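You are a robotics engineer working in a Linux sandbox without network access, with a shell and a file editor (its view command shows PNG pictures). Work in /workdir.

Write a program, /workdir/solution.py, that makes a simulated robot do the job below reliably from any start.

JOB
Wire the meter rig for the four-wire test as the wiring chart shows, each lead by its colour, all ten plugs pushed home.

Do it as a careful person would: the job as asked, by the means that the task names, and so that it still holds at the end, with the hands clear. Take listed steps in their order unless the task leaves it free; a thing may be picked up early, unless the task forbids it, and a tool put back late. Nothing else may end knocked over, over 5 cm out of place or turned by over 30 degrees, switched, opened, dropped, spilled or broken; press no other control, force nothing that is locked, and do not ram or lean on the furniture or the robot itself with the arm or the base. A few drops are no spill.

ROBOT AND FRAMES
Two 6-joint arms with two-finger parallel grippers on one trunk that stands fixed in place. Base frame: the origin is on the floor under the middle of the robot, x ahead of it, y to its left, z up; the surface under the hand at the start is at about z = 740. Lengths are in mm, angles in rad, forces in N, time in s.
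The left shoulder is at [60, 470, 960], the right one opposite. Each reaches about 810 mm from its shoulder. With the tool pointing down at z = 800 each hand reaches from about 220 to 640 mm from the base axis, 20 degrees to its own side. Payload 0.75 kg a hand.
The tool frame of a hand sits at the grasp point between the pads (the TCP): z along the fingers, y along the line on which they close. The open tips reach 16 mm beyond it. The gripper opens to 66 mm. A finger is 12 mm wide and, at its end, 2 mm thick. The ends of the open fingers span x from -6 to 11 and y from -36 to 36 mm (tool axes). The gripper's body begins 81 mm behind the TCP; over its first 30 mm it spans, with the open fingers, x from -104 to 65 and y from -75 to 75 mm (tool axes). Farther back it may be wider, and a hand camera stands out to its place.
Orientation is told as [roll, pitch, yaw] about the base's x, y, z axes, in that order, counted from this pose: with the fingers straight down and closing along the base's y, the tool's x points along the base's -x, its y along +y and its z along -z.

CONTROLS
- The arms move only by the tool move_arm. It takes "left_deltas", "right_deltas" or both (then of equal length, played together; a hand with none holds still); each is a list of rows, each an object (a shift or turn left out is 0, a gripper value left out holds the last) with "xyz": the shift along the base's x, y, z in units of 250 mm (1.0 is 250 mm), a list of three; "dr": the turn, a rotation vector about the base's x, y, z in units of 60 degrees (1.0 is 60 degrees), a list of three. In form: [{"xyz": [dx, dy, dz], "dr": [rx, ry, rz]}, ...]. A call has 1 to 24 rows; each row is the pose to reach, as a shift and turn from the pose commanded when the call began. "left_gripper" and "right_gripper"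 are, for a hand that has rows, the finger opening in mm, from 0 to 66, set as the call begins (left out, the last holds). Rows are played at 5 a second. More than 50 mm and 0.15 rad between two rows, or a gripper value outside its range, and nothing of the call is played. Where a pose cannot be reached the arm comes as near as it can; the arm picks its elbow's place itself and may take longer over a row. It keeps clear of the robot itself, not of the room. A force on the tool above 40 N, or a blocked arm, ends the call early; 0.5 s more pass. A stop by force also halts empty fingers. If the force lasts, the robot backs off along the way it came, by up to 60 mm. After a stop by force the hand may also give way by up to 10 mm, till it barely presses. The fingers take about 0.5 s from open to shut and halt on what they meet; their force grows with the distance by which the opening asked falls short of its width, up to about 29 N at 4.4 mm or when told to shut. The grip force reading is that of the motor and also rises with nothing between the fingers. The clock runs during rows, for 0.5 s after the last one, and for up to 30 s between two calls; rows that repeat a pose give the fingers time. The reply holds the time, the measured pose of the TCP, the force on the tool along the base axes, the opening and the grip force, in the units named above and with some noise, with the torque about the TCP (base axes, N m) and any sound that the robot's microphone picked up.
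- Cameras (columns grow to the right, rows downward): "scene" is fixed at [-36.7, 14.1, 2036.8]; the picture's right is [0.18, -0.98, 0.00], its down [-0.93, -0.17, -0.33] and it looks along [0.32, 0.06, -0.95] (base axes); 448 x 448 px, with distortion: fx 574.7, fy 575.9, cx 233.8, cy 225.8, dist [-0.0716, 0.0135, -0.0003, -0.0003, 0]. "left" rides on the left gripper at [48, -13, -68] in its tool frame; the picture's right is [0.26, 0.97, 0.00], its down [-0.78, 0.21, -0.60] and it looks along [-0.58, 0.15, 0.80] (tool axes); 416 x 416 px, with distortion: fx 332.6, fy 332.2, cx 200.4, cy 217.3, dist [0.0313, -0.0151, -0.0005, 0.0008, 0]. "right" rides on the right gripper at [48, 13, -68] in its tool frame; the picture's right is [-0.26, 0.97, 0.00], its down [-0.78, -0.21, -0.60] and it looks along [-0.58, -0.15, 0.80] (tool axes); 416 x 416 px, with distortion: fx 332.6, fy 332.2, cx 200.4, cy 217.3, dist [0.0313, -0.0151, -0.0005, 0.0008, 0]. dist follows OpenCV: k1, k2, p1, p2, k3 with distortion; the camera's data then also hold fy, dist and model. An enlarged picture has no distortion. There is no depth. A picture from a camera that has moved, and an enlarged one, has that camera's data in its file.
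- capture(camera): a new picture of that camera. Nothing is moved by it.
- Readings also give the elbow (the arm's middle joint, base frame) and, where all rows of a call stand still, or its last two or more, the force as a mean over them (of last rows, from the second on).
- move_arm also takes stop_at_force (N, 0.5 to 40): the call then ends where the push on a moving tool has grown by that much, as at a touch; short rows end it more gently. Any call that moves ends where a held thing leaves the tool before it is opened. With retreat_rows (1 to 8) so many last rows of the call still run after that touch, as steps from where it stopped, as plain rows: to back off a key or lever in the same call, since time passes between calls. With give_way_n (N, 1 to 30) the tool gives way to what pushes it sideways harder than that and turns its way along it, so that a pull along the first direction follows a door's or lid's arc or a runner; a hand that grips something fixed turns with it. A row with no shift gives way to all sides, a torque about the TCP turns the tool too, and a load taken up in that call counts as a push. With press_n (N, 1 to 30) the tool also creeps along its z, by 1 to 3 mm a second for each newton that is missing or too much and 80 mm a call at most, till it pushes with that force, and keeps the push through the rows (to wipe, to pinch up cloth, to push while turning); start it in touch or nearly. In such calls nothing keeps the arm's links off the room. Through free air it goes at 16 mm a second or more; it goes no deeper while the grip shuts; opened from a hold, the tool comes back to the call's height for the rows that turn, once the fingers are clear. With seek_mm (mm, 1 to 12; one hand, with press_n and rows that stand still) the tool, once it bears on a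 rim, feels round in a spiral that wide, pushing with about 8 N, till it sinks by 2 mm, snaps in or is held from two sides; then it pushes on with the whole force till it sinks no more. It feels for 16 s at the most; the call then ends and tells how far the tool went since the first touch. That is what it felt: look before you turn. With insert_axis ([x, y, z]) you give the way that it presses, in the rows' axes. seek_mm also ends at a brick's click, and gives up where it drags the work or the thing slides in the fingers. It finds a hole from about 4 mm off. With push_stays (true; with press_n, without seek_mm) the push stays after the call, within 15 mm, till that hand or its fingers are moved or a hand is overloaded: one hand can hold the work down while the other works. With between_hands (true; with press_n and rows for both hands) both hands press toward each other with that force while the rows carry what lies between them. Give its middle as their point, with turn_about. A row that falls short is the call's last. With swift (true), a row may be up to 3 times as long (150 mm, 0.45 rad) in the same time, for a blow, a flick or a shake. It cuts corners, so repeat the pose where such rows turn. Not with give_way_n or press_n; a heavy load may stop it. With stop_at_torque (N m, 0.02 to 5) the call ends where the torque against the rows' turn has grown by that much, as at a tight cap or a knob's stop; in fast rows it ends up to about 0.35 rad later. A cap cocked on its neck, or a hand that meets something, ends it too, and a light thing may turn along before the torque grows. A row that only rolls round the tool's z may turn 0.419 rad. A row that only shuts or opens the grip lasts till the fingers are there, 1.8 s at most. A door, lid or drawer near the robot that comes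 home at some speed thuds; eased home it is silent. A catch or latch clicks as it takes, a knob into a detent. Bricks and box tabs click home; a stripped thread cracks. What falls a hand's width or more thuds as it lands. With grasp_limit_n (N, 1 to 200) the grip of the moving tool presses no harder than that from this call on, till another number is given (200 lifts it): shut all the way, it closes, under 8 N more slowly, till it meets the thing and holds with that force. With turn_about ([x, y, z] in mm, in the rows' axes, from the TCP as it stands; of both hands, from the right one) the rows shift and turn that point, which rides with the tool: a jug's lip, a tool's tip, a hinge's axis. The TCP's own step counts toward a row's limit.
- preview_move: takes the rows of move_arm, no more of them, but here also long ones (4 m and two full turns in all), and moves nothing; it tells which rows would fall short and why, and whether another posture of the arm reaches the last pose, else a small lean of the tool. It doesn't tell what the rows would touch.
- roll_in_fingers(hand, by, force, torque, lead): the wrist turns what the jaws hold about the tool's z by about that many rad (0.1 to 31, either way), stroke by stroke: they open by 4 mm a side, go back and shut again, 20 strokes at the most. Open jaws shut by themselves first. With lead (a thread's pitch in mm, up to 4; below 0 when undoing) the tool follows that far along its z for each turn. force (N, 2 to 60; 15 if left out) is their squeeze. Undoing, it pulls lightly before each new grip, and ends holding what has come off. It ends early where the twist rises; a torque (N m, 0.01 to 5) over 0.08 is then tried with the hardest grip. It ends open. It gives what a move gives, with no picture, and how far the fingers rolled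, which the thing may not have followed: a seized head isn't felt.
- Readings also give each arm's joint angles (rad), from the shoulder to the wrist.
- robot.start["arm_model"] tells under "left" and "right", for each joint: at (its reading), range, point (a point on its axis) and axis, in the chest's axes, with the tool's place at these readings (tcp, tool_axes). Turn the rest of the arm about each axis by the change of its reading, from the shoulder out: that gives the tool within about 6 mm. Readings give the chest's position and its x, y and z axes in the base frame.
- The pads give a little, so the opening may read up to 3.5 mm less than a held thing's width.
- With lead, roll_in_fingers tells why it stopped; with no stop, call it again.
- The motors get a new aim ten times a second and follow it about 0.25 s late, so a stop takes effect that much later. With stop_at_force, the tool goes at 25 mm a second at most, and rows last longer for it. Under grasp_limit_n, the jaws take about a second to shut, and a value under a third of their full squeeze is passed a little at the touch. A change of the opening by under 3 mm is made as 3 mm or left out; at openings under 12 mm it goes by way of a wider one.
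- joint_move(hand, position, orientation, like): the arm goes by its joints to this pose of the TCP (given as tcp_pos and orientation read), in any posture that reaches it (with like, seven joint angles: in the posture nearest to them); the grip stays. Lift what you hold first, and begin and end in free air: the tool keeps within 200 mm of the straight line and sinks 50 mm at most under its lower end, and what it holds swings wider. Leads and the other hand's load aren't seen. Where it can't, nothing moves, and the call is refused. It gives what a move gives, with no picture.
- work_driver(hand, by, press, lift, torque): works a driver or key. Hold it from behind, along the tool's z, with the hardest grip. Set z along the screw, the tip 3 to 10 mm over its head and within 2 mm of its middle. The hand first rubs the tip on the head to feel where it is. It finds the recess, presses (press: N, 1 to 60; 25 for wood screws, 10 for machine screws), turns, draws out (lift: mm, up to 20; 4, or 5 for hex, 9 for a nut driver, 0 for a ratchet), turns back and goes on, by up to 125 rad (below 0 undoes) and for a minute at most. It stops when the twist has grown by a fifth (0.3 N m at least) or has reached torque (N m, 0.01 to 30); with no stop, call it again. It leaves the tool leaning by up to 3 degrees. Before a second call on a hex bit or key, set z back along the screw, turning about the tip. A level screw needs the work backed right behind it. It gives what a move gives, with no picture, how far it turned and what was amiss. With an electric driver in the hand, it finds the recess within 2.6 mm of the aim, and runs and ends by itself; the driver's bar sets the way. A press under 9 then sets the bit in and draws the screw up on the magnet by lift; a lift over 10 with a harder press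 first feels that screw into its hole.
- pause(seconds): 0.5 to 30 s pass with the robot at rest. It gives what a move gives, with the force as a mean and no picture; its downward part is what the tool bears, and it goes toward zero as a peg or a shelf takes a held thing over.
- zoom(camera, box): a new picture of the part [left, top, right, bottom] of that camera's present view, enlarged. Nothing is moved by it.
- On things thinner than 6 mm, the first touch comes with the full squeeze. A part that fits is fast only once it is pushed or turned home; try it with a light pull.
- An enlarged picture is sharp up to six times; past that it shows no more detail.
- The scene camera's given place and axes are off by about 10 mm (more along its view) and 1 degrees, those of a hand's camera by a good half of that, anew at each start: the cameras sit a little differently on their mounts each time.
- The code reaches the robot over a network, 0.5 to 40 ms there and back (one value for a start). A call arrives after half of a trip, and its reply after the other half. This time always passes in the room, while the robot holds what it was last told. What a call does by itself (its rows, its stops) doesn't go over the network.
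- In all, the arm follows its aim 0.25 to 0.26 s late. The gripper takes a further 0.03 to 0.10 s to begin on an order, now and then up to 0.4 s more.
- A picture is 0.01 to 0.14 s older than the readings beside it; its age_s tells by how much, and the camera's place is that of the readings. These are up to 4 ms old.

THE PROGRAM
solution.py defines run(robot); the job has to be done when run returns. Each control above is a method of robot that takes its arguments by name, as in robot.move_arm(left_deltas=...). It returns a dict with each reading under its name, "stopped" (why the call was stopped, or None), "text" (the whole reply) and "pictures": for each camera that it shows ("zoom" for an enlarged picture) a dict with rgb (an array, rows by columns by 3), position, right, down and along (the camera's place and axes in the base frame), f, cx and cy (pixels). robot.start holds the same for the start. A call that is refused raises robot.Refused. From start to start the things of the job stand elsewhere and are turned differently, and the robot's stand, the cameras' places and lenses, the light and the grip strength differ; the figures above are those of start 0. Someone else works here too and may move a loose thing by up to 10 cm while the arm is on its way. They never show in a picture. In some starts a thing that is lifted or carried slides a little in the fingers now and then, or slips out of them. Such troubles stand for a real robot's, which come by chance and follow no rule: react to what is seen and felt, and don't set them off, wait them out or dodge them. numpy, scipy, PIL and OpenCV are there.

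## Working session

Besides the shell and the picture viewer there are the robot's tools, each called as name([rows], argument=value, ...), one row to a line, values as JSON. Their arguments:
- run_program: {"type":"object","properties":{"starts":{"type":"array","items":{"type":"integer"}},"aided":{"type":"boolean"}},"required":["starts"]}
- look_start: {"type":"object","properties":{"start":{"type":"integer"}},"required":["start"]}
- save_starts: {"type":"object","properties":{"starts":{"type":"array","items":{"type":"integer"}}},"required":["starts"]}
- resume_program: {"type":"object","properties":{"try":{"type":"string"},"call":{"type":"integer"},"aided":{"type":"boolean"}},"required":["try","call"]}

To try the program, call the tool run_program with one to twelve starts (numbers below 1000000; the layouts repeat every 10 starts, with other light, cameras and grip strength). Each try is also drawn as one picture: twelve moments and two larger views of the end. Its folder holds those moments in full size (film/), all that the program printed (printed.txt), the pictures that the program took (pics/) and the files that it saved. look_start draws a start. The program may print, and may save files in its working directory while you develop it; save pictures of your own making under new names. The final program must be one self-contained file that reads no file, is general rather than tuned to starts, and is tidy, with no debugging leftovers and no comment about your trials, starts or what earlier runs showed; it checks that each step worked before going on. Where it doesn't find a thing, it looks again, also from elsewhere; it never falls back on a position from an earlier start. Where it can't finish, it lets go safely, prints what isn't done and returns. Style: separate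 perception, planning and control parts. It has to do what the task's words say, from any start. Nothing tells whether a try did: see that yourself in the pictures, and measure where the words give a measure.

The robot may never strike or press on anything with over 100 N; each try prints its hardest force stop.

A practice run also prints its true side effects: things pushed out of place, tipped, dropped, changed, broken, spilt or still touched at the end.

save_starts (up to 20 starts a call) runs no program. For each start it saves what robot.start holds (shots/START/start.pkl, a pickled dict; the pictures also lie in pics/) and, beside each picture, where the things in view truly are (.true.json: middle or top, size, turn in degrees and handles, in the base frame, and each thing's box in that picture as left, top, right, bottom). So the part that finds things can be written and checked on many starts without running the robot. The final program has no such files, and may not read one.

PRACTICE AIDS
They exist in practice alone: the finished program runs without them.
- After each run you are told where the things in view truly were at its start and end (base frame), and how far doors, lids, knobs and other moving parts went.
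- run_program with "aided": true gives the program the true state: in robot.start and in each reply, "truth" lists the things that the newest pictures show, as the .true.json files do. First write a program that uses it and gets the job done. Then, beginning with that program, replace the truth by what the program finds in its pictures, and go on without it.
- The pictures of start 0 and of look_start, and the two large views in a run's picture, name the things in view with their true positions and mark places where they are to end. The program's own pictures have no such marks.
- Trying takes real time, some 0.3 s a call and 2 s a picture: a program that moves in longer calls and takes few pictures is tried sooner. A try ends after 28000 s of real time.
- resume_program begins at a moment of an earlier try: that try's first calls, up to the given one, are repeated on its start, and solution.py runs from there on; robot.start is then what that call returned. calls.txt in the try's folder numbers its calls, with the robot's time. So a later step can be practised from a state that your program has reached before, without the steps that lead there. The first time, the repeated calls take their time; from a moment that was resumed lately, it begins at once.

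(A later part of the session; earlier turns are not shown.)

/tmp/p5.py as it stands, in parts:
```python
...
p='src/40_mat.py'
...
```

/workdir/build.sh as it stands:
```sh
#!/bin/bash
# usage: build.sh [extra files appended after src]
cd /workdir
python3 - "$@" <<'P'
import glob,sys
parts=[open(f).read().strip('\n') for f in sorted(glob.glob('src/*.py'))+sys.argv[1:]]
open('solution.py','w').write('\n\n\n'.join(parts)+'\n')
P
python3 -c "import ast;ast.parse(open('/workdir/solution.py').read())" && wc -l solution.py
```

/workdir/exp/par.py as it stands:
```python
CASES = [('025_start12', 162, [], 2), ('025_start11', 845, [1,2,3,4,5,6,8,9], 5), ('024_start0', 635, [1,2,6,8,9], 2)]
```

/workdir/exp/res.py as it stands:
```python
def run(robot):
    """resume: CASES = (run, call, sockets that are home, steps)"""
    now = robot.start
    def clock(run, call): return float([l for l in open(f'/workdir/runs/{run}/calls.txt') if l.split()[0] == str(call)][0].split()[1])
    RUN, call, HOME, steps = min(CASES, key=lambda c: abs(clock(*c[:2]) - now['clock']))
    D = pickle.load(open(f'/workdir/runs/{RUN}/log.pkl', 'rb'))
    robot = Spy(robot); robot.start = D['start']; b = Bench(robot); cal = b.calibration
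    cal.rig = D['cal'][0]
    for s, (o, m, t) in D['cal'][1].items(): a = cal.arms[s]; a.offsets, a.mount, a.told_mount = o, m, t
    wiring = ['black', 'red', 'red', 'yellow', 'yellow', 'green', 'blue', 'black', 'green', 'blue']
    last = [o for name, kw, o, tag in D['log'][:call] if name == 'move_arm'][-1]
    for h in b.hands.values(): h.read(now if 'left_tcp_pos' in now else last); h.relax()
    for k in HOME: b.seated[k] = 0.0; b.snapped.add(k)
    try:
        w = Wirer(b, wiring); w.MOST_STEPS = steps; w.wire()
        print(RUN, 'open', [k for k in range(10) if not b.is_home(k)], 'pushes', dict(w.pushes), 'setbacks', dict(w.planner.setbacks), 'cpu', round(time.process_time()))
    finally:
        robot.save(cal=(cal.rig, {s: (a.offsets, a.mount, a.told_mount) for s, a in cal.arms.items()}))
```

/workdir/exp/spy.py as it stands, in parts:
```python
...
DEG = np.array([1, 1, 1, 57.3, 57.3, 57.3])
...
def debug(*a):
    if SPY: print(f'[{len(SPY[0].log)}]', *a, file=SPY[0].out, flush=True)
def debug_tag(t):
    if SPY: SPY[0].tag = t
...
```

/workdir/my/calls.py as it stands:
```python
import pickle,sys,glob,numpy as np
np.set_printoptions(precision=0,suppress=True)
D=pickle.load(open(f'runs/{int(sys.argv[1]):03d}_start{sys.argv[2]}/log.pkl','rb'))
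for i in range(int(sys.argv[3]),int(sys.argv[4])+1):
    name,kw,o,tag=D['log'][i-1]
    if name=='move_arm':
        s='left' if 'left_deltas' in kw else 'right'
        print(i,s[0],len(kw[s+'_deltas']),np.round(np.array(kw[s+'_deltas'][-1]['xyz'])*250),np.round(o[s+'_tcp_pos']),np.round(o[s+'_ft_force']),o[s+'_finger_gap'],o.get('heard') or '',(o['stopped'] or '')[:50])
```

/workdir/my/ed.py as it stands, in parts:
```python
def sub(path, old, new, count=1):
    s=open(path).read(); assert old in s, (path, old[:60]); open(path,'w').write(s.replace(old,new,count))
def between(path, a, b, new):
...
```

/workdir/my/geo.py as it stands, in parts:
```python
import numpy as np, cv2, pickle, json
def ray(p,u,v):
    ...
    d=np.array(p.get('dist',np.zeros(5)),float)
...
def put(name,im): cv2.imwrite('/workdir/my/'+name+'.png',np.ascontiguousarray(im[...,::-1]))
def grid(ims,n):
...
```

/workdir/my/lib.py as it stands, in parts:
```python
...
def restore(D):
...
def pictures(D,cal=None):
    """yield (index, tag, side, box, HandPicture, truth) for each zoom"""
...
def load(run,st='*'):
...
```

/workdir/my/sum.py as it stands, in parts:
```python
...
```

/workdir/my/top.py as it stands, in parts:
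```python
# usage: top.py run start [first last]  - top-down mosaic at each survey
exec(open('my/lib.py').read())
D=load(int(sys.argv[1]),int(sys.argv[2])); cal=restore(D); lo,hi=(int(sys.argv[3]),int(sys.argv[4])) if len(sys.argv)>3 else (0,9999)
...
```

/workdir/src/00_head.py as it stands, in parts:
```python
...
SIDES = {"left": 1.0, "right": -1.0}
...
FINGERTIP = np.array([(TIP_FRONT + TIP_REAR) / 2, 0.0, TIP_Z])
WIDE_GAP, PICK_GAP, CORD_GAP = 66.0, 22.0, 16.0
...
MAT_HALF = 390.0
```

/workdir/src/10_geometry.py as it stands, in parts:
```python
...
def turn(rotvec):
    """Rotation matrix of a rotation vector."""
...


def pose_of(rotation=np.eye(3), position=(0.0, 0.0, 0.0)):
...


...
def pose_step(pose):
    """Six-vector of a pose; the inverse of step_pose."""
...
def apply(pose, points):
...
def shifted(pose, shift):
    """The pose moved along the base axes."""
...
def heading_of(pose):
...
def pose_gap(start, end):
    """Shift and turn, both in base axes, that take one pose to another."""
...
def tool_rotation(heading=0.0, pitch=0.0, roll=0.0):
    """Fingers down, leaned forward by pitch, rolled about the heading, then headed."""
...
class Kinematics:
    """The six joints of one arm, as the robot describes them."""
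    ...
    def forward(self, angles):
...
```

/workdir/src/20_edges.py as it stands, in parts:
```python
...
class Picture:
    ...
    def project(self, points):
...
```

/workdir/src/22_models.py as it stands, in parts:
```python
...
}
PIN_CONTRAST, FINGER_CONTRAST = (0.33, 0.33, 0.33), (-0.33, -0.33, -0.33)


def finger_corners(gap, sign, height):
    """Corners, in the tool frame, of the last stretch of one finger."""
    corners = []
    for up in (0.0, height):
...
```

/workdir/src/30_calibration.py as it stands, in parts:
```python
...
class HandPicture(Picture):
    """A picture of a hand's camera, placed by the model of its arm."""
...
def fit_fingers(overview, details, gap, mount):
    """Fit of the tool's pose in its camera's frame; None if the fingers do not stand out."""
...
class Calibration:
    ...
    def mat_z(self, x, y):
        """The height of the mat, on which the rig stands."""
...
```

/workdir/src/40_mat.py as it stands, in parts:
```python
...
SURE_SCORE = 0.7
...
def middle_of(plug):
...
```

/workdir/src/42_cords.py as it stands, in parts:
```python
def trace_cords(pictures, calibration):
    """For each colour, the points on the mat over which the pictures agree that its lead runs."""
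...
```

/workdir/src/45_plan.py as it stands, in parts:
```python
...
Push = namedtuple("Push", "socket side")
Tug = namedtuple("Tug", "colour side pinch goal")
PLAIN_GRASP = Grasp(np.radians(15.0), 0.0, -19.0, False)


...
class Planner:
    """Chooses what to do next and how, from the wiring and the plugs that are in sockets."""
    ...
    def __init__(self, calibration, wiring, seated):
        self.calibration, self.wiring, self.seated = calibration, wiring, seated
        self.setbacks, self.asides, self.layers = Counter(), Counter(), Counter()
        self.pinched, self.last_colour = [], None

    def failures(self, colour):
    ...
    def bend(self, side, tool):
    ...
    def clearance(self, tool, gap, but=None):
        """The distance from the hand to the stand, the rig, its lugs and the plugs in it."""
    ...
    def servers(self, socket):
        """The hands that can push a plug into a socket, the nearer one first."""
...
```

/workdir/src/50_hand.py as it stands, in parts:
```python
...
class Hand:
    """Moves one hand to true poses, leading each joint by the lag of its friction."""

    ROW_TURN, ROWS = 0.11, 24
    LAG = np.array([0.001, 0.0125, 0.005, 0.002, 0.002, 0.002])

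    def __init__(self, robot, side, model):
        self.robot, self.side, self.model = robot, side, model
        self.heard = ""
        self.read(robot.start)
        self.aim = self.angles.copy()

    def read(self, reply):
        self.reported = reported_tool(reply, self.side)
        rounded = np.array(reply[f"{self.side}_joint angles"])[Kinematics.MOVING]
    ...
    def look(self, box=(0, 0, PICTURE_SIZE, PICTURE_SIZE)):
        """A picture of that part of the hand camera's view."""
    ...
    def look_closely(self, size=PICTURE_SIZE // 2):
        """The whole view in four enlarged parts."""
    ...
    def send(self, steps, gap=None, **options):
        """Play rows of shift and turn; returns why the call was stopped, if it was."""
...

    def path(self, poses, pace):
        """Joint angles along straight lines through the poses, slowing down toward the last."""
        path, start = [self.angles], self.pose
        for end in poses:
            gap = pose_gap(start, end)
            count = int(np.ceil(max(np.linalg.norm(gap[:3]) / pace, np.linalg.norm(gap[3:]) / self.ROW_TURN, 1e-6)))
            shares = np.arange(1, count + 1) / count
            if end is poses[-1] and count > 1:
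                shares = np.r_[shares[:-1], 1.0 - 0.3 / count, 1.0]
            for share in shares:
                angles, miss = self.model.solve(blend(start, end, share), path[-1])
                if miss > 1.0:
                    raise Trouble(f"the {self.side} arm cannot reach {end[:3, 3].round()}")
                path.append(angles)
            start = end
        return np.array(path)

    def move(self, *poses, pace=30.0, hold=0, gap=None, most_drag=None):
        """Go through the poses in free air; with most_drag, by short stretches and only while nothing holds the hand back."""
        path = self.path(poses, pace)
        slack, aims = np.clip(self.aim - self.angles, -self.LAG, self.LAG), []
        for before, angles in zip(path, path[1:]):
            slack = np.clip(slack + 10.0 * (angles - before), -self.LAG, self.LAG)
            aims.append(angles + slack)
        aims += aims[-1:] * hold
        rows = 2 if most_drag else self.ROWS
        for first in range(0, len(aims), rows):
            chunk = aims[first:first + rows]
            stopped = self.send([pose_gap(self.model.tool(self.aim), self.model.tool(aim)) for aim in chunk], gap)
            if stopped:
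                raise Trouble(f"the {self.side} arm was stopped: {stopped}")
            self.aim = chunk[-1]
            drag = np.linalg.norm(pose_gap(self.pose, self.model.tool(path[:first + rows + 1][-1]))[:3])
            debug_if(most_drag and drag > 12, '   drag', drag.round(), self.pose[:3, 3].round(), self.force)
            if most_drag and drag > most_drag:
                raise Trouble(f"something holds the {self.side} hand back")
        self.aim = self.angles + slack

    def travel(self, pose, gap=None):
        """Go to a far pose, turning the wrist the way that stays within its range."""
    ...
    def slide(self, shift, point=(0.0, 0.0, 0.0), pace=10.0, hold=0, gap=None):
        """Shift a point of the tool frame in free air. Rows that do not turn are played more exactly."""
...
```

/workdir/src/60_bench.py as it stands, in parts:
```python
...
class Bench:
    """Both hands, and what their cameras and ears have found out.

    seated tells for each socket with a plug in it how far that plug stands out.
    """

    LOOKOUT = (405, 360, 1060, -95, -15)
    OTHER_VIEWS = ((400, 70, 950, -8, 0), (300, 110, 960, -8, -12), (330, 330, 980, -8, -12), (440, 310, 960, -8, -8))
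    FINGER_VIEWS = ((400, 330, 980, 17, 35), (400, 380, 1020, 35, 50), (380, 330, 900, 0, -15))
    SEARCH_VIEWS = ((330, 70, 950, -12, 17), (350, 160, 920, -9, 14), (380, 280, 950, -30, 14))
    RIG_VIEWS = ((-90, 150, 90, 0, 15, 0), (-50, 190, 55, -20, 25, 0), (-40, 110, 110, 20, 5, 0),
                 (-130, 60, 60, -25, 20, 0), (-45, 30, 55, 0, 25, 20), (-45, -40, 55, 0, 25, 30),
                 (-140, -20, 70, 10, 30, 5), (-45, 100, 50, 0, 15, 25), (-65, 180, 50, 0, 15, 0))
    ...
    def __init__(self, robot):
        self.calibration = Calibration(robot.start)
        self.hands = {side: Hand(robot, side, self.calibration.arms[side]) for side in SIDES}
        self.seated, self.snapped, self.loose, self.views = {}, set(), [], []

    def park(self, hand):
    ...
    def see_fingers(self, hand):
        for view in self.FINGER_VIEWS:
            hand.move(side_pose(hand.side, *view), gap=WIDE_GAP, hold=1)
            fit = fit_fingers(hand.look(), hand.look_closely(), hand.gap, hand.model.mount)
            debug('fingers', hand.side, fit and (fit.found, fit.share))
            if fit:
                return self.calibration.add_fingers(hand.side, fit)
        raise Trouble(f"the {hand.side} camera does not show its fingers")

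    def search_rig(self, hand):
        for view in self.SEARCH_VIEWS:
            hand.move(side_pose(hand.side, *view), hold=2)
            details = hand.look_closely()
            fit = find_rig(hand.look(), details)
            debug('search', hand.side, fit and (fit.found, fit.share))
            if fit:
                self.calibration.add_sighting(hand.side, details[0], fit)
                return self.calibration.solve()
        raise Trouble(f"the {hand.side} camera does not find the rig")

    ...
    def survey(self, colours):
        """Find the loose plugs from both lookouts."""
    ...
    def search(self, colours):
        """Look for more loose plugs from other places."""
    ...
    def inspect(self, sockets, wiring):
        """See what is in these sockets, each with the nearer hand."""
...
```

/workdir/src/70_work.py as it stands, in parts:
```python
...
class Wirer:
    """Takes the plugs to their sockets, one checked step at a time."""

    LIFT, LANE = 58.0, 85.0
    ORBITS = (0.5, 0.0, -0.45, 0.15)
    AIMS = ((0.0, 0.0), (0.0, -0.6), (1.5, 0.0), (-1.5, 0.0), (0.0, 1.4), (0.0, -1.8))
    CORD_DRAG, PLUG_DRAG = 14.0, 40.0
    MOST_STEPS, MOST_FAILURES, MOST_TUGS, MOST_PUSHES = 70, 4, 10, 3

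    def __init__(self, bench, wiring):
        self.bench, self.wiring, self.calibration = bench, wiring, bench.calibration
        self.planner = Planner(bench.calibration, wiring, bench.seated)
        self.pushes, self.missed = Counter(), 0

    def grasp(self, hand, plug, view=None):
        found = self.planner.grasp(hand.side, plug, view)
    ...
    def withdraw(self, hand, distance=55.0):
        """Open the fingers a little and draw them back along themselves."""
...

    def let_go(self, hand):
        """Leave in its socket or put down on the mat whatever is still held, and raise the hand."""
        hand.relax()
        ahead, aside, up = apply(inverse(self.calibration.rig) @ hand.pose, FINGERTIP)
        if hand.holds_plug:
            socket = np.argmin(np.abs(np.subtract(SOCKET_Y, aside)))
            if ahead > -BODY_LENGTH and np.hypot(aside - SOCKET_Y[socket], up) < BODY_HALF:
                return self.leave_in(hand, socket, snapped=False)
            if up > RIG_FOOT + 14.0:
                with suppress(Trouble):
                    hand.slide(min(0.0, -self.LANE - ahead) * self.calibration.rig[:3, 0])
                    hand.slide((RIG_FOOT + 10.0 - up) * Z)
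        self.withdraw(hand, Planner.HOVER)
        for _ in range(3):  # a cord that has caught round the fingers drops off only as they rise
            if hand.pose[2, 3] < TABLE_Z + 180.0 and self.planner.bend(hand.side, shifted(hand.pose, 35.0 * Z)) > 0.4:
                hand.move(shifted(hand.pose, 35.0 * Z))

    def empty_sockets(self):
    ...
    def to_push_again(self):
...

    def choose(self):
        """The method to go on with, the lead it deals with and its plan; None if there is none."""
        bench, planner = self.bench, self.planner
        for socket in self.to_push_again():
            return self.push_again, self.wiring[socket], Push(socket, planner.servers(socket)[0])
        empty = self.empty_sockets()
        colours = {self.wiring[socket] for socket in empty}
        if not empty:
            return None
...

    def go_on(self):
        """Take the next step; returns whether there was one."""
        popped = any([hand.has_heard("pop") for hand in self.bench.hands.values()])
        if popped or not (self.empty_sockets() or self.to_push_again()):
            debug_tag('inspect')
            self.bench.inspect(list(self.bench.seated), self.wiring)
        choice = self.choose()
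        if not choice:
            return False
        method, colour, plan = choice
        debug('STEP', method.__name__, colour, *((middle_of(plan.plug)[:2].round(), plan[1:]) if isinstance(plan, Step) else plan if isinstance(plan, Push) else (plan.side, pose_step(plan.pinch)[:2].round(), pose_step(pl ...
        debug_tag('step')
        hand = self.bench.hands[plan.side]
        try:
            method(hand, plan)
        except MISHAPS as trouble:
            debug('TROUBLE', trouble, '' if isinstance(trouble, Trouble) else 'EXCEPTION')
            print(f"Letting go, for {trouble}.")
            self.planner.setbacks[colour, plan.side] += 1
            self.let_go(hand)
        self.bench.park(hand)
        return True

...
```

```bash
cd /workdir && cat > /tmp/e1.py <<'E'
exec(open('my/ed.py').read())
sub('src/22_models.py','(-0.33, -0.33, -0.33)\n\n\n\n\n','(-0.33, -0.33, -0.33)\n\n\n')
open('src/42_cords.py','a').write('''

def hangs_on_fingers(picture, clean):
    """Whether a picture shows something at the open fingertips that one of the clean fingers from the same place does not."""
    colours, reach = picture.rgb * np.median(clean.rgb) / np.median(picture.rgb), np.ones((15, 15))
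    strange = np.maximum(cv2.erode(clean.rgb, reach) - colours, colours - cv2.dilate(clean.rgb, reach)).max(-1) > 40.0
    tips = picture.project(apply(picture.tool, FINGERTIP + np.outer((1, -1), WIDE_GAP / 2 * Y)))
    distances = np.linalg.norm(np.argwhere(strange)[:, None, ::-1] - tips, axis=-1).min(1)
    return np.sum(distances < 100.0) > 200
''')
B='src/60_bench.py'
sub(B,'''        self.seated, self.snapped, self.loose, self.views = {}, set(), [], []
''','''        self.seated, self.snapped, self.loose, self.views, self.clean = {}, set(), [], [], {}
''')
sub(B,'''            fit = fit_fingers(hand.look(), hand.look_closely(), hand.gap, hand.model.mount)
''','''            self.clean[hand.side] = hand.look()
            fit = fit_fingers(self.clean[hand.side], hand.look_closely(), hand.gap, hand.model.mount)
''')
sub(B,'''    def search_rig(self, hand):
''','''    def is_fouled(self, hand):
        """Whether a lead has got stuck on the fingers."""
        clean = self.clean[hand.side]
        hand.travel(hand.model.tool(clean.angles), gap=WIDE_GAP)
        fouled = hangs_on_fingers(hand.look(), clean)
        debug('fouled', hand.side, fouled)
        self.park(hand)
        return fouled

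    def search_rig(self, hand):
''')
sub(B,'''    seated tells for each socket with a plug in it how far that plug stands out.
''','''    seated tells for each socket with a plug in it how far that plug stands out;
    clean holds for each hand a picture of its fingers with nothing on them.
''')
P='src/45_plan.py'
sub(P,'''Tug = namedtuple("Tug", "colour side pinch goal")
''','''Tug = namedtuple("Tug", "colour side pinch goal")
Dab = namedtuple("Dab", "side tool")
''')
open(P,'a').write('''
    def dab(self, side, views):
        """Where to lower fouled fingers on a free part of the mat, leaning back and forth by turns; None if nowhere."""
        rotation = tool_rotation(0.0, 0.6 if self.dabs % 2 else -0.6)
        self.dabs += 1
        places = np.array([(x, y, self.calibration.mat_z(x, y) + 3.0) for x in np.arange(300.0, 430.0, 25.0)
                           for y in self.calibration.rig[1, 3] + SIDES[side] * np.arange(100.0, MAT_HALF - 30.0, 25.0)])
        around = np.array(list(product(np.arange(-60.0, 61.0, 3.0), np.arange(-24.0, 25.0, 3.0), (0.0,))))
        clutter = np.max([view.clutter(places[:, None] + around) for view in views], axis=0).mean(1)
        for place in places[np.argsort(clutter + 1e-4 * np.abs(places[:, 1] - SIDES[side] * 300.0))]:
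            tool = pose_of(rotation, place - rotation @ FINGERTIP)
            if self.bend(side, shifted(tool, self.HOVER * Z)) >= self.LEAST_BEND and self.clearance(tool, 0.0) > 20.0:
                return Dab(side, tool)
        return None
''')
sub(P,'self.pinched, self.last_colour = [], None','self.pinched, self.dabs, self.last_colour = [], 0, None')
W='src/70_work.py'
sub(W,'MOST_STEPS, MOST_FAILURES, MOST_TUGS, MOST_PUSHES = 70, 4, 10, 3','MOST_STEPS, MOST_FAILURES, MOST_TUGS, MOST_PUSHES, MOST_DABS = 70, 4, 10, 3, 6')
sub(W,'''    def let_go(self, hand):
''','''    def dab(self, hand, dab):
        """Lever a plug that is wedged on a fingertip off against the mat."""
        hand.travel(shifted(dab.tool, Planner.HOVER * Z), gap=0.0)
        for up in (35.0, 20.0, 8.0, 0.0):
            hand.slide(apply(dab.tool, FINGERTIP) + up * Z - apply(hand.pose, FINGERTIP), FINGERTIP, pace=4.0)
        self.withdraw(hand, Planner.HOVER)

    def let_go(self, hand):
''')
between(W,'    def choose(self):','    def go_on(self):','''    def missing(self):
        """How many of the plugs that are still loose have not been made out for sure."""
        seen = Counter(plug.colour for plug in self.bench.loose if plug.score >= SURE_SCORE)
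        debug('loose', *(f'{p.colour[:3]}({middle_of(p)[0]:.0f},{middle_of(p)[1]:.0f},{np.degrees(heading_of(p.pose)):.0f};{p.score:.2f})' for p in self.bench.loose))
        return (Counter(self.wiring[socket] for socket in self.empty_sockets()) - seen).total()

    def next_step(self):
        """The step that what has been seen calls for, and whether it has not failed too often."""
        crossings = sum((view.crossings() for view in self.bench.views), Counter())
        debug('cross', {f'{a[:3]}>{b[:3]}': int(n - crossings[b, a]) for (a, b), n in crossings.items() if n - crossings[b, a] > 8})
        step = self.planner.next_step(self.bench.loose, crossings)
        return step, bool(step) and self.planner.failures(step.plug.colour) < self.MOST_FAILURES

    def next_tug(self, colours, step):
        """A tug at a lead whose plug cannot be found or taken; None if there is none to try."""
        bench, planner = self.bench, self.planner
        traces = trace_cords([view.picture for view in bench.views], self.calibration)
        for colour in sorted(colours, key=lambda colour: (-planner.failures(colour), colour)):
            stuck = [plug for plug in ([step.plug] if step else []) + bench.loose if plug.colour == colour][:1]
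            tug = len(planner.pinched) < self.MOST_TUGS and planner.tug(colour, stuck, traces)
            if tug:
                return tug
        return None

    def choose(self):
        """The method to go on with, the lead it deals with and its plan; None if there is none."""
        bench, planner = self.bench, self.planner
        for socket in self.to_push_again():
            return self.push_again, self.wiring[socket], Push(socket, planner.servers(socket)[0])
        empty = self.empty_sockets()
        colours = {self.wiring[socket] for socket in empty}
        if not empty:
            return None
        debug_tag('survey')
        bench.survey(colours)
        missed_before, self.missed = self.missed, self.missing()
        step, promising = self.next_step() if self.missed <= missed_before else (None, False)
        if not promising:
            debug_tag('search')
            for side, hand in bench.hands.items():
                dab = planner.dabs < self.MOST_DABS and bench.is_fouled(hand) and planner.dab(side, bench.views)
                if dab:
                    self.missed = 0
                    return self.dab, None, dab
            bench.search(colours)
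            self.missed = self.missing()
            step, promising = self.next_step()
        if not promising:
            bench.inspect(empty, self.wiring)
            if self.empty_sockets() != empty:
                return self.choose()
            tug = self.next_tug(colours, step)
            if tug:
                return self.tug, tug.colour, tug
        return step and (self.take_step, step.plug.colour, step)

''')
sub(W,"plan if isinstance(plan, Push) else (plan.side","plan if isinstance(plan, Push) else (plan.side, pose_step(plan.tool) * DEG) if isinstance(plan, Dab) else (plan.side")
R='exp/res.py'
sub(R,"    for k in HOME:","""    for i, (name, kw, o, tag) in enumerate(D['log'][:14]):
        if name == 'zoom' and kw['box'] == [0, 0, 416, 416]:
            s = kw['camera']; p = dict(o['pictures']['zoom']); p['rgb'] = cv2.imdecode(p['rgb'], 1)
            b.clean[s] = HandPicture(p, cal.arms[s], np.array(D['log'][i - 1][2][s + '_joint angles'])[Kinematics.MOVING], 66.0)
    for k in HOME:""")
open('exp/par.py','w').write("CASES = [('033_start42', 1179, [1,2,3,4,5,6,8,9], 9)]\n")
sub(R,"        w = Wirer(b, wiring);","        for h in b.hands.values(): b.park(h)\n        w = Wirer(b, wiring);")
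E
python3 /tmp/e1.py && grep -n "def tool_rotation" -A5 src/10_geometry.py && ./build.sh exp/spy.py exp/par.py exp/res.py && cat my/sum.py
```

```text
Traceback (most recent call last):
  File "/tmp/e1.py", line 2, in <module>
    sub('src/22_models.py','(-0.33, -0.33, -0.33)\n\n\n\n\n','(-0.33, -0.33, -0.33)\n\n\n')
    ~~~^^^^^^^^^^^^^^^^^^^^^^^^^^^^^^^^^^^^^^^^^^^^^^^^^^^^^^^^^^^^^^^^^^^^^^^^^^^^^^^^^^^^
  File "<string>", line 2, in sub
AssertionError: ('src/22_models.py', '(-0.33, -0.33, -0.33)\n\n\n\n\n')
```

resume_program(try="033_start42", call=1179, aided=true)

```text
start 42: the program ran to its end; ended at 1286 s after 18 calls; force stops 1, the hardest at 40 N; side effects: none; picture: runs/037_start42/film.png
truly, at the start (base frame, mm): black patch lead middle [312.0, 97.0, 743.0]; black plug middle [408.0, 177.0, 746.0], turned -62.0 degrees; black plug middle [436.0, 120.0, 746.0], turned -71.0 degrees; red patch lead middle [280.0, -133.0, 742.0]; red plug middle [377.0, -53.0, 746.0], turned -66.0 degrees; red plug middle [404.0, -112.0, 746.0], turned -66.0 degrees; yellow patch lead middle [362.0, -91.0, 747.0]; yellow plug middle [486.0, -104.0, 746.0], turned -113.0 degrees; yellow plug middle [461.0, -163.0, 746.0], turned -113.0 degrees; green patch lead middle [337.0, 279.0, 742.0]; green plug middle [451.0, 331.0, 746.0], turned -80.0 degrees; green plug middle [462.0, 268.0, 746.0], turned -80.0 degrees; blue patch lead middle [296.0, 20.0, 743.0]; blue plug middle [414.0, 56.0, 746.0], turned -87.0 degrees; blue plug middle [420.0, -7.0, 746.0], turned -90.0 degrees
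truly, at the end (base frame, mm): black patch lead middle [335.0, 155.0, 755.0]; black plug middle [359.0, 314.0, 747.0], turned -85.0 degrees; black plug middle [320.0, -16.0, 748.0], turned 129.0 degrees; red patch lead middle [383.0, 189.0, 755.0]; red plug middle [502.0, 225.0, 774.0], turned -90.0 degrees; red plug middle [502.0, 163.0, 774.0], turned -90.0 degrees; yellow patch lead middle [383.0, 92.0, 759.0]; yellow plug middle [502.0, 123.0, 774.0], turned -90.0 degrees; yellow plug middle [502.0, 61.0, 774.0], turned -91.0 degrees; green patch lead middle [387.0, -35.0, 762.0]; green plug middle [502.0, 21.0, 774.0], turned -91.0 degrees; green plug middle [502.0, -121.0, 774.0], turned -90.0 degrees; blue patch lead middle [411.0, -49.0, 763.0]; blue plug middle [502.0, -161.0, 774.0], turned -91.0 degrees; blue plug middle [502.0, -19.0, 774.0], turned -89.0 degrees
over -35 0 tip [329. 323. 840.] gap 0.0 F [ 2. -1.  2.] [([-27.0, -7.0, 14.0], 54)]
 down tip [330. 329. 774.] gap 0.0 F [ 1. -1. 10.] [([-27.0, -7.0, 14.0], 54)]
 down tip [327. 330. 769.] gap 0.0 F [-18.   6.  30.] [([-26.0, -7.0, 11.0], 61)]
stop
 down tip [328. 327. 753.] gap 0.0 F [ 5. -2.  2.] [([-27.0, -6.0, 1.0], 90)]
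 down tip [328. 327. 752.] gap 0.0 F [-10.   2.  31.] [([-25.0, -6.0, -1.0], 93)]
 lifted tip [330. 331. 782.] gap 0.0 F [10. -4. -9.] [([-41.0, -14.0, 26.0], 90)]
over 0 35 tip [337. 330. 812.] gap 0.0 F [ 2. -0.  3.] [([-17.0, -49.0, 60.0], 90)]
 down tip [330. 330. 771.] gap 0.0 F [ 1. -2.  4.] [([-26.0, -25.0, 27.0], 90)]
 down tip [329. 331. 760.] gap 0.0 F [-5.  4.  5.] [([-27.0, -19.0, 17.0], 90)]
 down tip [330. 331. 749.] gap 0.0 F [-7.  5.  5.] [([-26.0, -13.0, 9.0], 90)]
 down tip [330. 332. 746.] gap 0.0 F [-10.   8.  15.] [([-26.0, -11.0, 6.0], 90)]
 lifted tip [330. 330. 785.] gap 0.0 F [ 2. -1. -8.] [([-26.0, -35.0, 36.0], 90)]
over 0 -35 tip [321. 319. 808.] gap 0.0 F [ 1. -1.  4.] [([-38.0, 33.0, 64.0], 90)]
 down tip [328. 329. 771.] gap 0.0 F [-7.  1.  6.] [([-29.0, 2.0, 41.0], 90)]
 down tip [330. 329. 760.] gap 0.0 F [-6.  0.  6.] [([-26.0, -5.0, 32.0], 90)]
 down tip [330. 330. 751.] gap 0.0 F [-5.  0.  5.] [([-26.0, -11.0, 26.0], 90)]
 down tip [330. 330. 743.] gap 0.0 F [-7.  0.  6.] [([-25.0, -16.0, 21.0], 90)]
 lifted tip [334. 333. 785.] gap 0.0 F [ 8. -1. -9.] [([-24.0, 8.0, 55.0], 90)]
```

```bash
cd /workdir && sed -i 2d /tmp/e1.py && python3 /tmp/e1.py && grep -n "def tool_rotation" -A5 src/10_geometry.py && ./build.sh exp/spy.py exp/par.py exp/res.py && cat my/sum.py
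```

```text
76:def tool_rotation(heading=0.0, pitch=0.0, roll=0.0):
77-    """Fingers down, leaned forward by pitch, rolled about the heading, then headed."""
78-    return turn(heading * Z) @ turn(roll * X) @ turn(-pitch * Y) @ FINGERS_DOWN
79-
80-
81-def tool_heading(tool):
2362 solution.py
import sys,re,glob
for d in sorted(glob.glob(f'/workdir/runs/{int(sys.argv[1]):03d}_start*')):
    if len(sys.argv)>2 and d.split('start')[-1] not in sys.argv[2:]: continue
    out=[]
    for l in open(d+'/dbg.txt'):
        n=l.split(']')[0][1:]
        m=re.search(r'STEP (\w+) (\w+) \[.*?\] \((\w+), .(\w)',l)
        if m: out.append(f"\n  {n}" *(len(out)%14==0 or 0)+f" {'AGAIN ' if m[1]=='push_again' else ''}{'K' if m[2]=='black' else m[2][0].upper()}{'>' if m[3]=='None' else m[3]}{m[4]}")
        elif 'STEP push_again' in l: out.append(' AGAIN'+l.split('push_again')[1].strip().replace('Push',''))
        elif 'STEP tug' in l: out.append(f" TUG({l.split()[3]}@{n})")
        elif 'TROUBLE' in l: out[-1]+=f"[{n}:{re.sub(r'the |plug ','',l.split('TROUBLE')[1].strip())[:34]}]"
        elif 'pushed' in l: out[-1]+=('' if 'snap' in l else f'(jam{n})')+('(STOP)' if 'STOP' in l else '')+('(pop)' if 'pop' in l else '')
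        elif 'OVERLAID' in l: out[-1]+='~'
        elif 'RIDDEN' in l: out[-1]+='(ridden)'
        elif '  rim' in l: out[-1]+='(rim)'
    print(d.split('/')[-1],''.join(out))
```

resume_program(try="033_start42", call=1179, aided=true)

```text
start 42: the program ran to its end; ended at 1662 s after 319 calls; force stops 1, the hardest at 40 N; side effects: none; picture: runs/038_start42/film.png
truly, at the start (base frame, mm): black patch lead middle [312.0, 97.0, 743.0]; black plug middle [408.0, 177.0, 746.0], turned -62.0 degrees; black plug middle [436.0, 120.0, 746.0], turned -71.0 degrees; red patch lead middle [280.0, -133.0, 742.0]; red plug middle [377.0, -53.0, 746.0], turned -66.0 degrees; red plug middle [404.0, -112.0, 746.0], turned -66.0 degrees; yellow patch lead middle [362.0, -91.0, 747.0]; yellow plug middle [486.0, -104.0, 746.0], turned -113.0 degrees; yellow plug middle [461.0, -163.0, 746.0], turned -113.0 degrees; green patch lead middle [337.0, 279.0, 742.0]; green plug middle [451.0, 331.0, 746.0], turned -80.0 degrees; green plug middle [462.0, 268.0, 746.0], turned -80.0 degrees; blue patch lead middle [296.0, 20.0, 743.0]; blue plug middle [414.0, 56.0, 746.0], turned -87.0 degrees; blue plug middle [420.0, -7.0, 746.0], turned -90.0 degrees
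truly, at the end (base frame, mm): black patch lead middle [453.0, 103.0, 788.0]; black plug middle [502.0, -59.0, 774.0], turned 90.0 degrees; black plug middle [502.0, 265.0, 774.0], turned -93.0 degrees; red patch lead middle [383.0, 187.0, 757.0]; red plug middle [502.0, 225.0, 774.0], turned -90.0 degrees; red plug middle [502.0, 163.0, 774.0], turned -90.0 degrees; yellow patch lead middle [383.0, 98.0, 761.0]; yellow plug middle [502.0, 123.0, 774.0], turned -90.0 degrees; yellow plug middle [502.0, 61.0, 774.0], turned -91.0 degrees; green patch lead middle [385.0, -46.0, 757.0]; green plug middle [502.0, 21.0, 774.0], turned -91.0 degrees; green plug middle [502.0, -121.0, 774.0], turned -90.0 degrees; blue patch lead middle [403.0, -72.0, 759.0]; blue plug middle [502.0, -161.0, 774.0], turned -90.0 degrees; blue plug middle [502.0, -19.0, 774.0], turned -89.0 degrees
Letting go, for the left arm was stopped: stopped in row 4 (left hand): the force on the tool passed its limit at 40 N (the readings are from after the stop); the commanded pose is now the measured one.
033_start42 open [] pushes {} setbacks {(None, 'left'): 1} cpu 43
```

```bash
cd /workdir && sed -i "s|        elif 'STEP tug' in l|        elif 'STEP dab' in l: out.append(f' DAB@{n}')\n        elif 'STEP tug' in l|" my/sum.py && python3 my/sum.py 038; grep -E "fouled|STEP dab" runs/038_start42/dbg.txt
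```

```text
038_start42  DAB@16[20:left arm was stopped: stopped in r] DAB@40 DAB@62 DAB@84 DAB@106 DAB@128 K>l K7r K0l
[14] fouled left True
[16] STEP dab None left [ 411.58  403.54  753.67   -0.   -145.63   -0.  ]
[38] fouled left True
[40] STEP dab None left [394.53 303.54 757.88   0.   145.63   0.  ]
[60] fouled left True
[62] STEP dab None left [ 311.58  378.54  753.17   -0.   -145.63   -0.  ]
[82] fouled left True
[84] STEP dab None left [394.53 303.54 757.88   0.   145.63   0.  ]
[104] fouled left True
[106] STEP dab None left [ 311.58  378.54  753.17   -0.   -145.63   -0.  ]
[126] fouled left True
[128] STEP dab None left [394.53 303.54 757.88   0.   145.63   0.  ]
```

```bash
cd /workdir && cat > /tmp/t.py <<'E'
exec(open('my/lib.py').read())
D=load(33,42); cal=restore(D); ims=[]
def im(p): return np.ascontiguousarray(np.clip(p.rgb,0,255).astype(np.uint8)[::-1,::-1])
P=[p for i,tag,s,box,p,tr in pictures(D,cal) if i<14 and box==[0,0,416,416]]; clean=P[0]
E=load(38,42); ims=[im(clean)]
for i,tag,s,box,p,tr in pictures(E,cal):
    if i in (13,37,59): ims.append(im(p)); print(i,np.degrees(p.angles-clean.angles), [t['centre'] for t in tr if t['name']=='black plug'])
put('show',grid(ims,4))
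E
python3 /tmp/t.py; python3 my/calls.py 038 42 16 24 | cut -c1-120
```

```text
13 [ 2.13  1.79 -0.67 -4.98  3.6   3.71] [[443.0, 306.0, 981.0], [376.0, 189.0, 749.0]]
37 [ 1.93  1.75 -0.64 -4.42  3.34  3.32] [[264.0, 180.0, 747.0], [375.0, 181.0, 752.0]]
59 [ 2.2   1.58 -0.86 -4.47  4.05  3.72] [[264.0, 180.0, 747.0], [375.0, 181.0, 752.0]]
16 l 3 [0. 0. 0.] [ 406.  409. 1057.] [-10.   4.  -6.] 65.5  
17 l 17 [   8.   -9. -236.] [411. 400. 823.] [-9.  2.  3.] 0.0  
18 l 10 [  5.  -2. -37.] [415. 399. 786.] [-11.   2.   5.] 0.0  
19 l 4 [  1.  -0. -15.] [415. 399. 780.] [-20.   4.  24.] 0.0  
20 l 6 [  1.   2. -21.] [414. 397. 779.] [ 6. -2.  1.] 0.0  stopped in row 4 (left hand): the force on the too
21 l 3 [0. 0. 0.] [414. 398. 779.] [-1. -0.  2.] 22.1  
22 l 2 [11. -1. 14.] [423. 397. 792.] [-9.  1. -1.] 22.1  
23 l 4 [ 1. -0. 58.] [423. 398. 843.] [ 5. -2. -7.] 22.1  
24 l 3 [-1. -0. 35.] [424. 398. 876.] [ 1.  0. -8.] 22.1  
```

View /workdir/my/show.png

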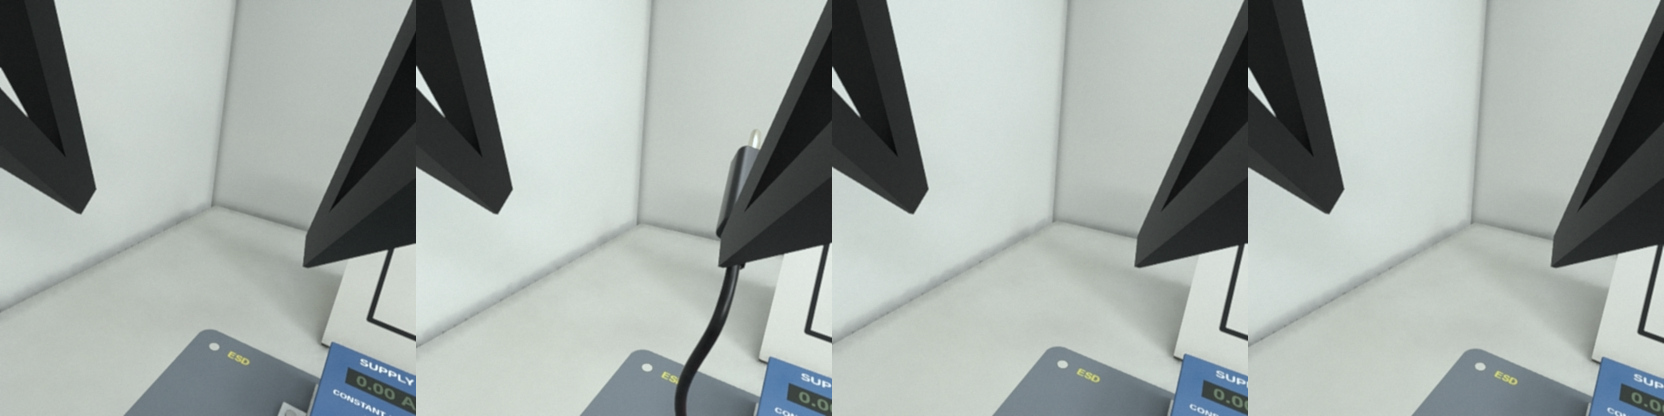

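```bash
cd /workdir && sed -n 1,52p src/30_calibration.py; sed -n 1,16p runs/033_start42/calls.txt | tr '\n' ';'; python3 my/calls.py 033 42 1 2;  python3 my/calls.py 038 42 12 14
```

```text
# ======================================================================
# Perception: where the hands, their cameras and the rig truly are
# ======================================================================


def reported_tool(reply, side):
    rotation = Rotation.from_euler("xyz", reply[f"{side}_orientation"]).as_matrix() @ FINGERS_DOWN
    return pose_of(rotation, reply[f"{side}_tcp_pos"])


def whitener(fit, floor, frame=np.eye(4)):
    """Matrix that scales a step of the fitted pose to unit noise, adding a floor of noise in a frame."""
    rotation, position = frame[:3, :3], frame[:3, 3]
    carry = np.block([[rotation, np.cross(position, rotation.T).T], [np.zeros((3, 3)), rotation]])
    covariance = np.linalg.inv(fit.information + 1e-6 * np.eye(6)) + carry @ np.diag(np.square(floor)) @ carry.T
    return np.linalg.inv(np.linalg.cholesky(covariance))


class ArmModel:
    """One arm's joint readings are off by constant offsets, and its camera is off its told mount."""

    def __init__(self, start, side):
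        self.kinematics, self.sign = Kinematics(start, side), SIDES[side]
        self.offsets = np.zeros(6)
        self.told_mount = inverse(reported_tool(start, side)) @ reported_camera(start["pictures"][side])
        self.told_count = 1
        self.mount = self.told_mount.copy()

    def tool(self, angles):
        return self.kinematics.forward(angles + self.offsets)

    def solve(self, pose, guess):
        angles, miss = self.kinematics.solve(pose, guess + self.offsets)
        return angles - self.offsets, miss

    def bend(self, pose):
        """The elbow's angle with the tool at that pose, which is small at a long reach; zero beyond reach."""
        if abs(tool_heading(pose)) > WIDEST_HEADING:
            return 0.0
        angles, miss = self.solve(pose, self.kinematics.EASY + np.eye(6)[5] * self.sign * tool_heading(pose))
        return angles[2] if miss < 0.1 else 0.0

    def note_mount(self, tool, camera):
        """Average the rounding out of the told mount."""
        self.told_count += 1
        self.told_mount = blend(self.told_mount, inverse(tool) @ camera, 1.0 / self.told_count)

    def angles_at(self, camera, guess):
        """The joint readings that go with a reported camera pose."""
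        return self.kinematics.solve(camera @ inverse(self.told_mount), guess)[0]


1 2.4 s move_arm;2 2.4 s zoom;3 2.5 s zoom;4 2.5 s zoom;5 2.5 s zoom;6 2.6 s zoom;7 5.2 s move_arm;8 5.3 s zoom;9 5.3 s zoom;10 5.4 s zoom;11 5.4 s zoom;12 5.5 s zoom;13 8.7 s move_arm;14 8.8 s zoom;15 8.8 s zoom;16 8.9 s zoom;1 l 9 [ 52.  98. -97.] [398. 331. 982.] [ 4. -3.  4.] 66.0  
13 l 21 [ -13.  -70. -118.] [400. 333. 982.] [2. 1. 4.] 65.5  
```

```bash
cd /workdir && cat > /tmp/t.py <<'E'
exec(open('my/lib.py').read())
D=load(33,42); E=load(38,42); cal=restore(D)
for L,i in ((D,0),(E,12),(E,36)):
    o=L['log'][i][2]; p=L['log'][i+1][2]['pictures']['zoom']; print(o['left_tcp_pos'],o['left_orientation'],o['left_joint angles'],np.array(p['position']),np.array(p['along']),p.get('age_s'))
P=[p for i,tag,s,box,p,tr in pictures(D,cal) if i<14 and box==[0,0,416,416]]; print(P[0].angles, np.degrees(cal.arms['left'].offsets))
E
python3 /tmp/t.py; git -C /workdir status 2>/dev/null | head -1; sed -n 7,14p exp/res.py
```

```text
[398.5, 331.4, 982.2] [0.003, -0.611, 0.29] [0.644, -0.159, 0.0, 2.142, -0.644, 0.88, 1.285] [ 327.6  297.  1009.7] [ 0.85  0.42 -0.33] 0.026
[399.7, 333.2, 981.7] [0.094, -0.651, 0.253] [0.682, -0.127, 0.0, 2.131, -0.733, 0.942, 1.351] [ 329.   295.8 1005. ] [ 0.85  0.45 -0.27] 0.034
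[399.4, 333.2, 980.9] [0.087, -0.644, 0.256] [0.677, -0.129, 0.0, 2.129, -0.723, 0.937, 1.342] [ 328.8  295.8 1004.8] [ 0.85  0.45 -0.28] 0.023
[ 0.65 -0.16  2.14 -0.65  0.88  1.29] [ 0.55 -0.1   0.2  -1.67  1.23  0.08]
    robot = Spy(robot); robot.start = D['start']; b = Bench(robot); cal = b.calibration
    cal.rig = D['cal'][0]
    for s, (o, m, t) in D['cal'][1].items(): a = cal.arms[s]; a.offsets, a.mount, a.told_mount = o, m, t
    wiring = ['black', 'red', 'red', 'yellow', 'yellow', 'green', 'blue', 'black', 'green', 'blue']
    last = [o for name, kw, o, tag in D['log'][:call] if name == 'move_arm'][-1]
    for h in b.hands.values(): h.read(now if 'left_tcp_pos' in now else last); h.relax()
    for i, (name, kw, o, tag) in enumerate(D['log'][:14]):
        if name == 'zoom' and kw['box'] == [0, 0, 416, 416]:
```

```bash
cd /workdir && cat > /tmp/t.py <<'E'
exec(open('my/lib.py').read())
for run,st in ((33,42),(33,49),(33,43)):
    D=load(run,st); cal=restore(D); last=D['start']; out=[]
    for i,(name,kw,o,tag) in enumerate(D['log'][:900]):
        if name!='move_arm': continue
        s='left' if 'left_deltas' in kw else 'right'; row=kw[s+'_deltas'][-1]; dr=np.array(row['dr'])*np.pi/3; dx=np.array(row['xyz'])*250
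        if np.linalg.norm(dr)>1.0 and not o['stopped'] and i>130:
            a=cal.arms[s]; q0,q1=(np.array(r[s+'_joint angles'])[Kinematics.MOVING] for r in (last,o))
            e=[]
            for f in (a.kinematics.forward,a.tool):
                g=pose_gap(f(q0),f(q1)); e+=[np.degrees(np.linalg.norm(Rotation.from_matrix(turn(g[3:])@turn(dr).T).as_rotvec())),np.linalg.norm(g[:3]-dx)]
            out.append(e)
        last=o
    print(st,len(out),'reported frame: deg, mm | true frame: deg, mm',np.median(out,0),np.max(out,0), np.degrees(cal.arms['left'].offsets))
E
python3 /tmp/t.py
```

```text
42 33 reported frame: deg, mm | true frame: deg, mm [3.01 8.65 5.74 9.66] [ 4.87 22.93 10.35 26.89] [ 0.55 -0.1   0.2  -1.67  1.23  0.08]
49 23 reported frame: deg, mm | true frame: deg, mm [ 3.15 11.46  5.53 12.53] [ 5.09 22.99  8.66 27.74] [ 0.06  0.24 -0.09 -1.86  1.66 -1.21]
43 60 reported frame: deg, mm | true frame: deg, mm [2.32 8.28 1.02 7.75] [ 4.79 23.53  3.26 18.15] [-0.44 -0.68  0.38  0.71 -0.92  3.93]
```

```bash
cd /workdir && cat > /tmp/t.py <<'E'
exec(open('my/lib.py').read())
from scipy.optimize import least_squares
for run,st in ((33,42),(33,49),(33,43),(32,30)):
    D=load(run,st); cal=restore(D)
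    for side in SIDES:
        last=D['start']; M=[]; a=cal.arms[side]
        for i,(name,kw,o,tag) in enumerate(D['log'][:1200]):
            if name!='move_arm': continue
            if side+'_deltas' in kw:
                row=kw[side+'_deltas'][-1]; dr=np.array(row['dr'])*np.pi/3; dx=np.array(row['xyz'])*250
                if np.linalg.norm(dr)>0.4 and not o['stopped'] and len(kw[side+'_deltas'])<24 and i>0:
                    M.append((dx,dr,*(np.array(r[side+'_joint angles'])[Kinematics.MOVING] for r in (last,o))))
            last=o
        def res(d):
            out=[]
            for dx,dr,q0,q1 in M:
                g=pose_gap(a.kinematics.forward(q0+d),a.kinematics.forward(q1+d)); out.append(np.r_[(g[:3]-dx)/10,np.degrees(Rotation.from_matrix(turn(g[3:])@turn(dr).T).as_rotvec())])
            return np.array(out)
        f=least_squares(lambda d:np.r_[res(d).ravel(),3*d],np.zeros(6),loss='soft_l1')
        def st_(d): r=res(d); return np.array([np.median(np.linalg.norm(r[:,3:],axis=1)),10*np.median(np.linalg.norm(r[:,:3],axis=1))])
        print(st,side[0],len(M),'rep',st_(np.zeros(6)),'true',st_(a.offsets),'fit',st_(f.x),np.degrees(f.x),np.degrees(a.offsets))
E
python3 /tmp/t.py
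```

```text
42 l 65 rep [1.87 7.65] true [4.17 7.33] fit [0.79 6.02] [-0.07 -0.76 -0.86 -0.13 -0.05 -0.61] [ 0.55 -0.1   0.2  -1.67  1.23  0.08]
42 r 38 rep [1.97 6.71] true [ 5.5 10. ] fit [0.69 5.12] [-0.01 -0.85 -0.87  0.03  0.08 -0.14] [-1.24 -0.44  0.51  3.52  1.26 -2.92]
49 l 46 rep [1.67 8.24] true [3.04 8.4 ] fit [0.85 5.64] [ 0.12 -1.18 -0.61 -0.18  0.05 -0.38] [ 0.06  0.24 -0.09 -1.86  1.66 -1.21]
49 r 32 rep [1.25 7.15] true [1.01 7.  ] fit [0.85 6.24] [ 0.39 -1.85  0.11 -0.24 -0.05 -0.36] [ 0.97 -0.04 -0.18 -0.64 -0.84  0.57]
43 l 62 rep [1.96 6.78] true [1.24 6.8 ] fit [0.6  4.68] [-0.13 -0.66 -0.88 -0.04 -0.06 -1.15] [-0.44 -0.68  0.38  0.71 -0.92  3.93]
43 r 57 rep [2.17 8.86] true [0.68 8.55] fit [0.71 7.3 ] [ 0.09 -0.32 -1.35  0.05 -0.05 -0.04] [ 0.18 -0.29 -0.3   0.26 -1.02 -0.66]
30 l 48 rep [1.61 7.4 ] true [ 5.17 10.07] fit [0.91 5.66] [ 0.14 -1.37 -0.3  -0.14  0.17 -0.06] [-0.76 -0.41  0.04  1.16  2.23  2.66]
30 r 30 rep [1.3  5.02] true [1.65 6.08] fit [0.89 5.29] [ 0.24 -1.7   0.03 -0.1   0.03 -0.29] [ 0.14 -0.12 -0.01  0.86  0.12 -4.39]
```

```bash
cd /workdir && sed -n 88,131p src/10_geometry.py && cat > /tmp/e1.py <<'E'
exec(open('my/ed.py').read())
H='src/50_hand.py'
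sub(H,'''            stopped = self.send([pose_gap(self.model.tool(self.aim), self.model.tool(aim)) for aim in chunk], gap)
''','''            stopped = self.send([pose_gap(self.command(self.aim), self.command(aim)) for aim in chunk], gap)
''')
sub(H,'''    LAG = np.array([0.001, 0.0125, 0.005, 0.002, 0.002, 0.002])
''','''    LAG = np.array([0.001, 0.0125, 0.005, 0.002, 0.002, 0.002])
    SAG = np.array([0.0, 0.017, 0.011, 0.0, 0.0, 0.0])
''')
sub(H,'''    def path(self, poses, pace):
''','''    def command(self, aim):
        """The pose that the robot is told for the joints to sag to these readings."""
        return self.model.kinematics.forward(aim - self.SAG)

    def path(self, poses, pace):
''')
sub('src/60_bench.py','''        hand.travel(hand.model.tool(clean.angles), gap=WIDE_GAP)
''','''        for _ in range(2):
            hand.travel(hand.model.tool(clean.angles), gap=WIDE_GAP)
''')
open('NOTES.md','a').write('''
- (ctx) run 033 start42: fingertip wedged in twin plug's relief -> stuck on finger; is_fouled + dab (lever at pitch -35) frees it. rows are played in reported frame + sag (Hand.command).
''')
E
python3 /tmp/e1.py && ./build.sh exp/spy.py exp/par.py exp/res.py
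```

```text
    MOVING = [0, 1, 3, 4, 5, 6]
    EASY = np.array([0.5, 0.2, 1.4, 0.0, 1.4, 0.5])
    STIFFNESS = 1000.0 * np.array([72.0, 260.0, 330.0, 68.0, 160.0, 50.0])
    LEVER = np.array([1.0, 1.0, 1.0, 200.0, 200.0, 200.0])

    def __init__(self, start, side):
        model = start["arm_model"][side]
        chest = pose_of(position=np.round(start["chest position"]))
        self.rest = np.array(model["at"])[self.MOVING]
        self.points = apply(chest, model["point"])[self.MOVING]
        self.axes = unit(np.array(model["axis"])[self.MOVING])
        self.low, self.high = np.array(model["range"])[self.MOVING].T
        self.low[2] = ELBOW_STRAIGHT
        self.tool = chest @ pose_of(Rotation.from_matrix(np.transpose(model["tool_axes"])).as_matrix(), model["tcp"])

    def chain(self, angles):
        """Tool pose, and the joints' points and axes, at these angles."""
        link, points, axes = np.eye(4), [], []
        for point, axis, angle in zip(self.points, self.axes, angles - self.rest):
            points.append(link[:3, :3] @ point + link[:3, 3])
            axes.append(link[:3, :3] @ axis)
            rotation = turn(axis * angle)
            link = link @ pose_of(rotation, point - rotation @ point)
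        return link @ self.tool, np.array(points), np.array(axes)

    def forward(self, angles):
        return self.chain(angles)[0]

    def jacobian(self, angles):
        tool, points, axes = self.chain(angles)
        return tool, np.vstack([np.cross(axes, tool[:3, 3] - points).T, axes.T])

    def solve(self, pose, guess):
        """Angles nearest the guess that give the pose, and the miss in mm."""
        angles, miss = np.array(guess, float), np.inf
        for _ in range(40):
            tool, jacobian = self.jacobian(angles)
            error, jacobian = pose_gap(tool, pose) * self.LEVER, jacobian * self.LEVER[:, None]
            last, miss = miss, np.linalg.norm(error)
            if miss < 0.01 or abs(last - miss) < 1e-3 * miss:
                break
            step = np.linalg.solve(jacobian.T @ jacobian + np.eye(6), jacobian.T @ error)
            angles = np.clip(angles + step * min(1.0, 0.4 / np.abs(step).max()), self.low, self.high)
        return angles, miss
2368 solution.py
```

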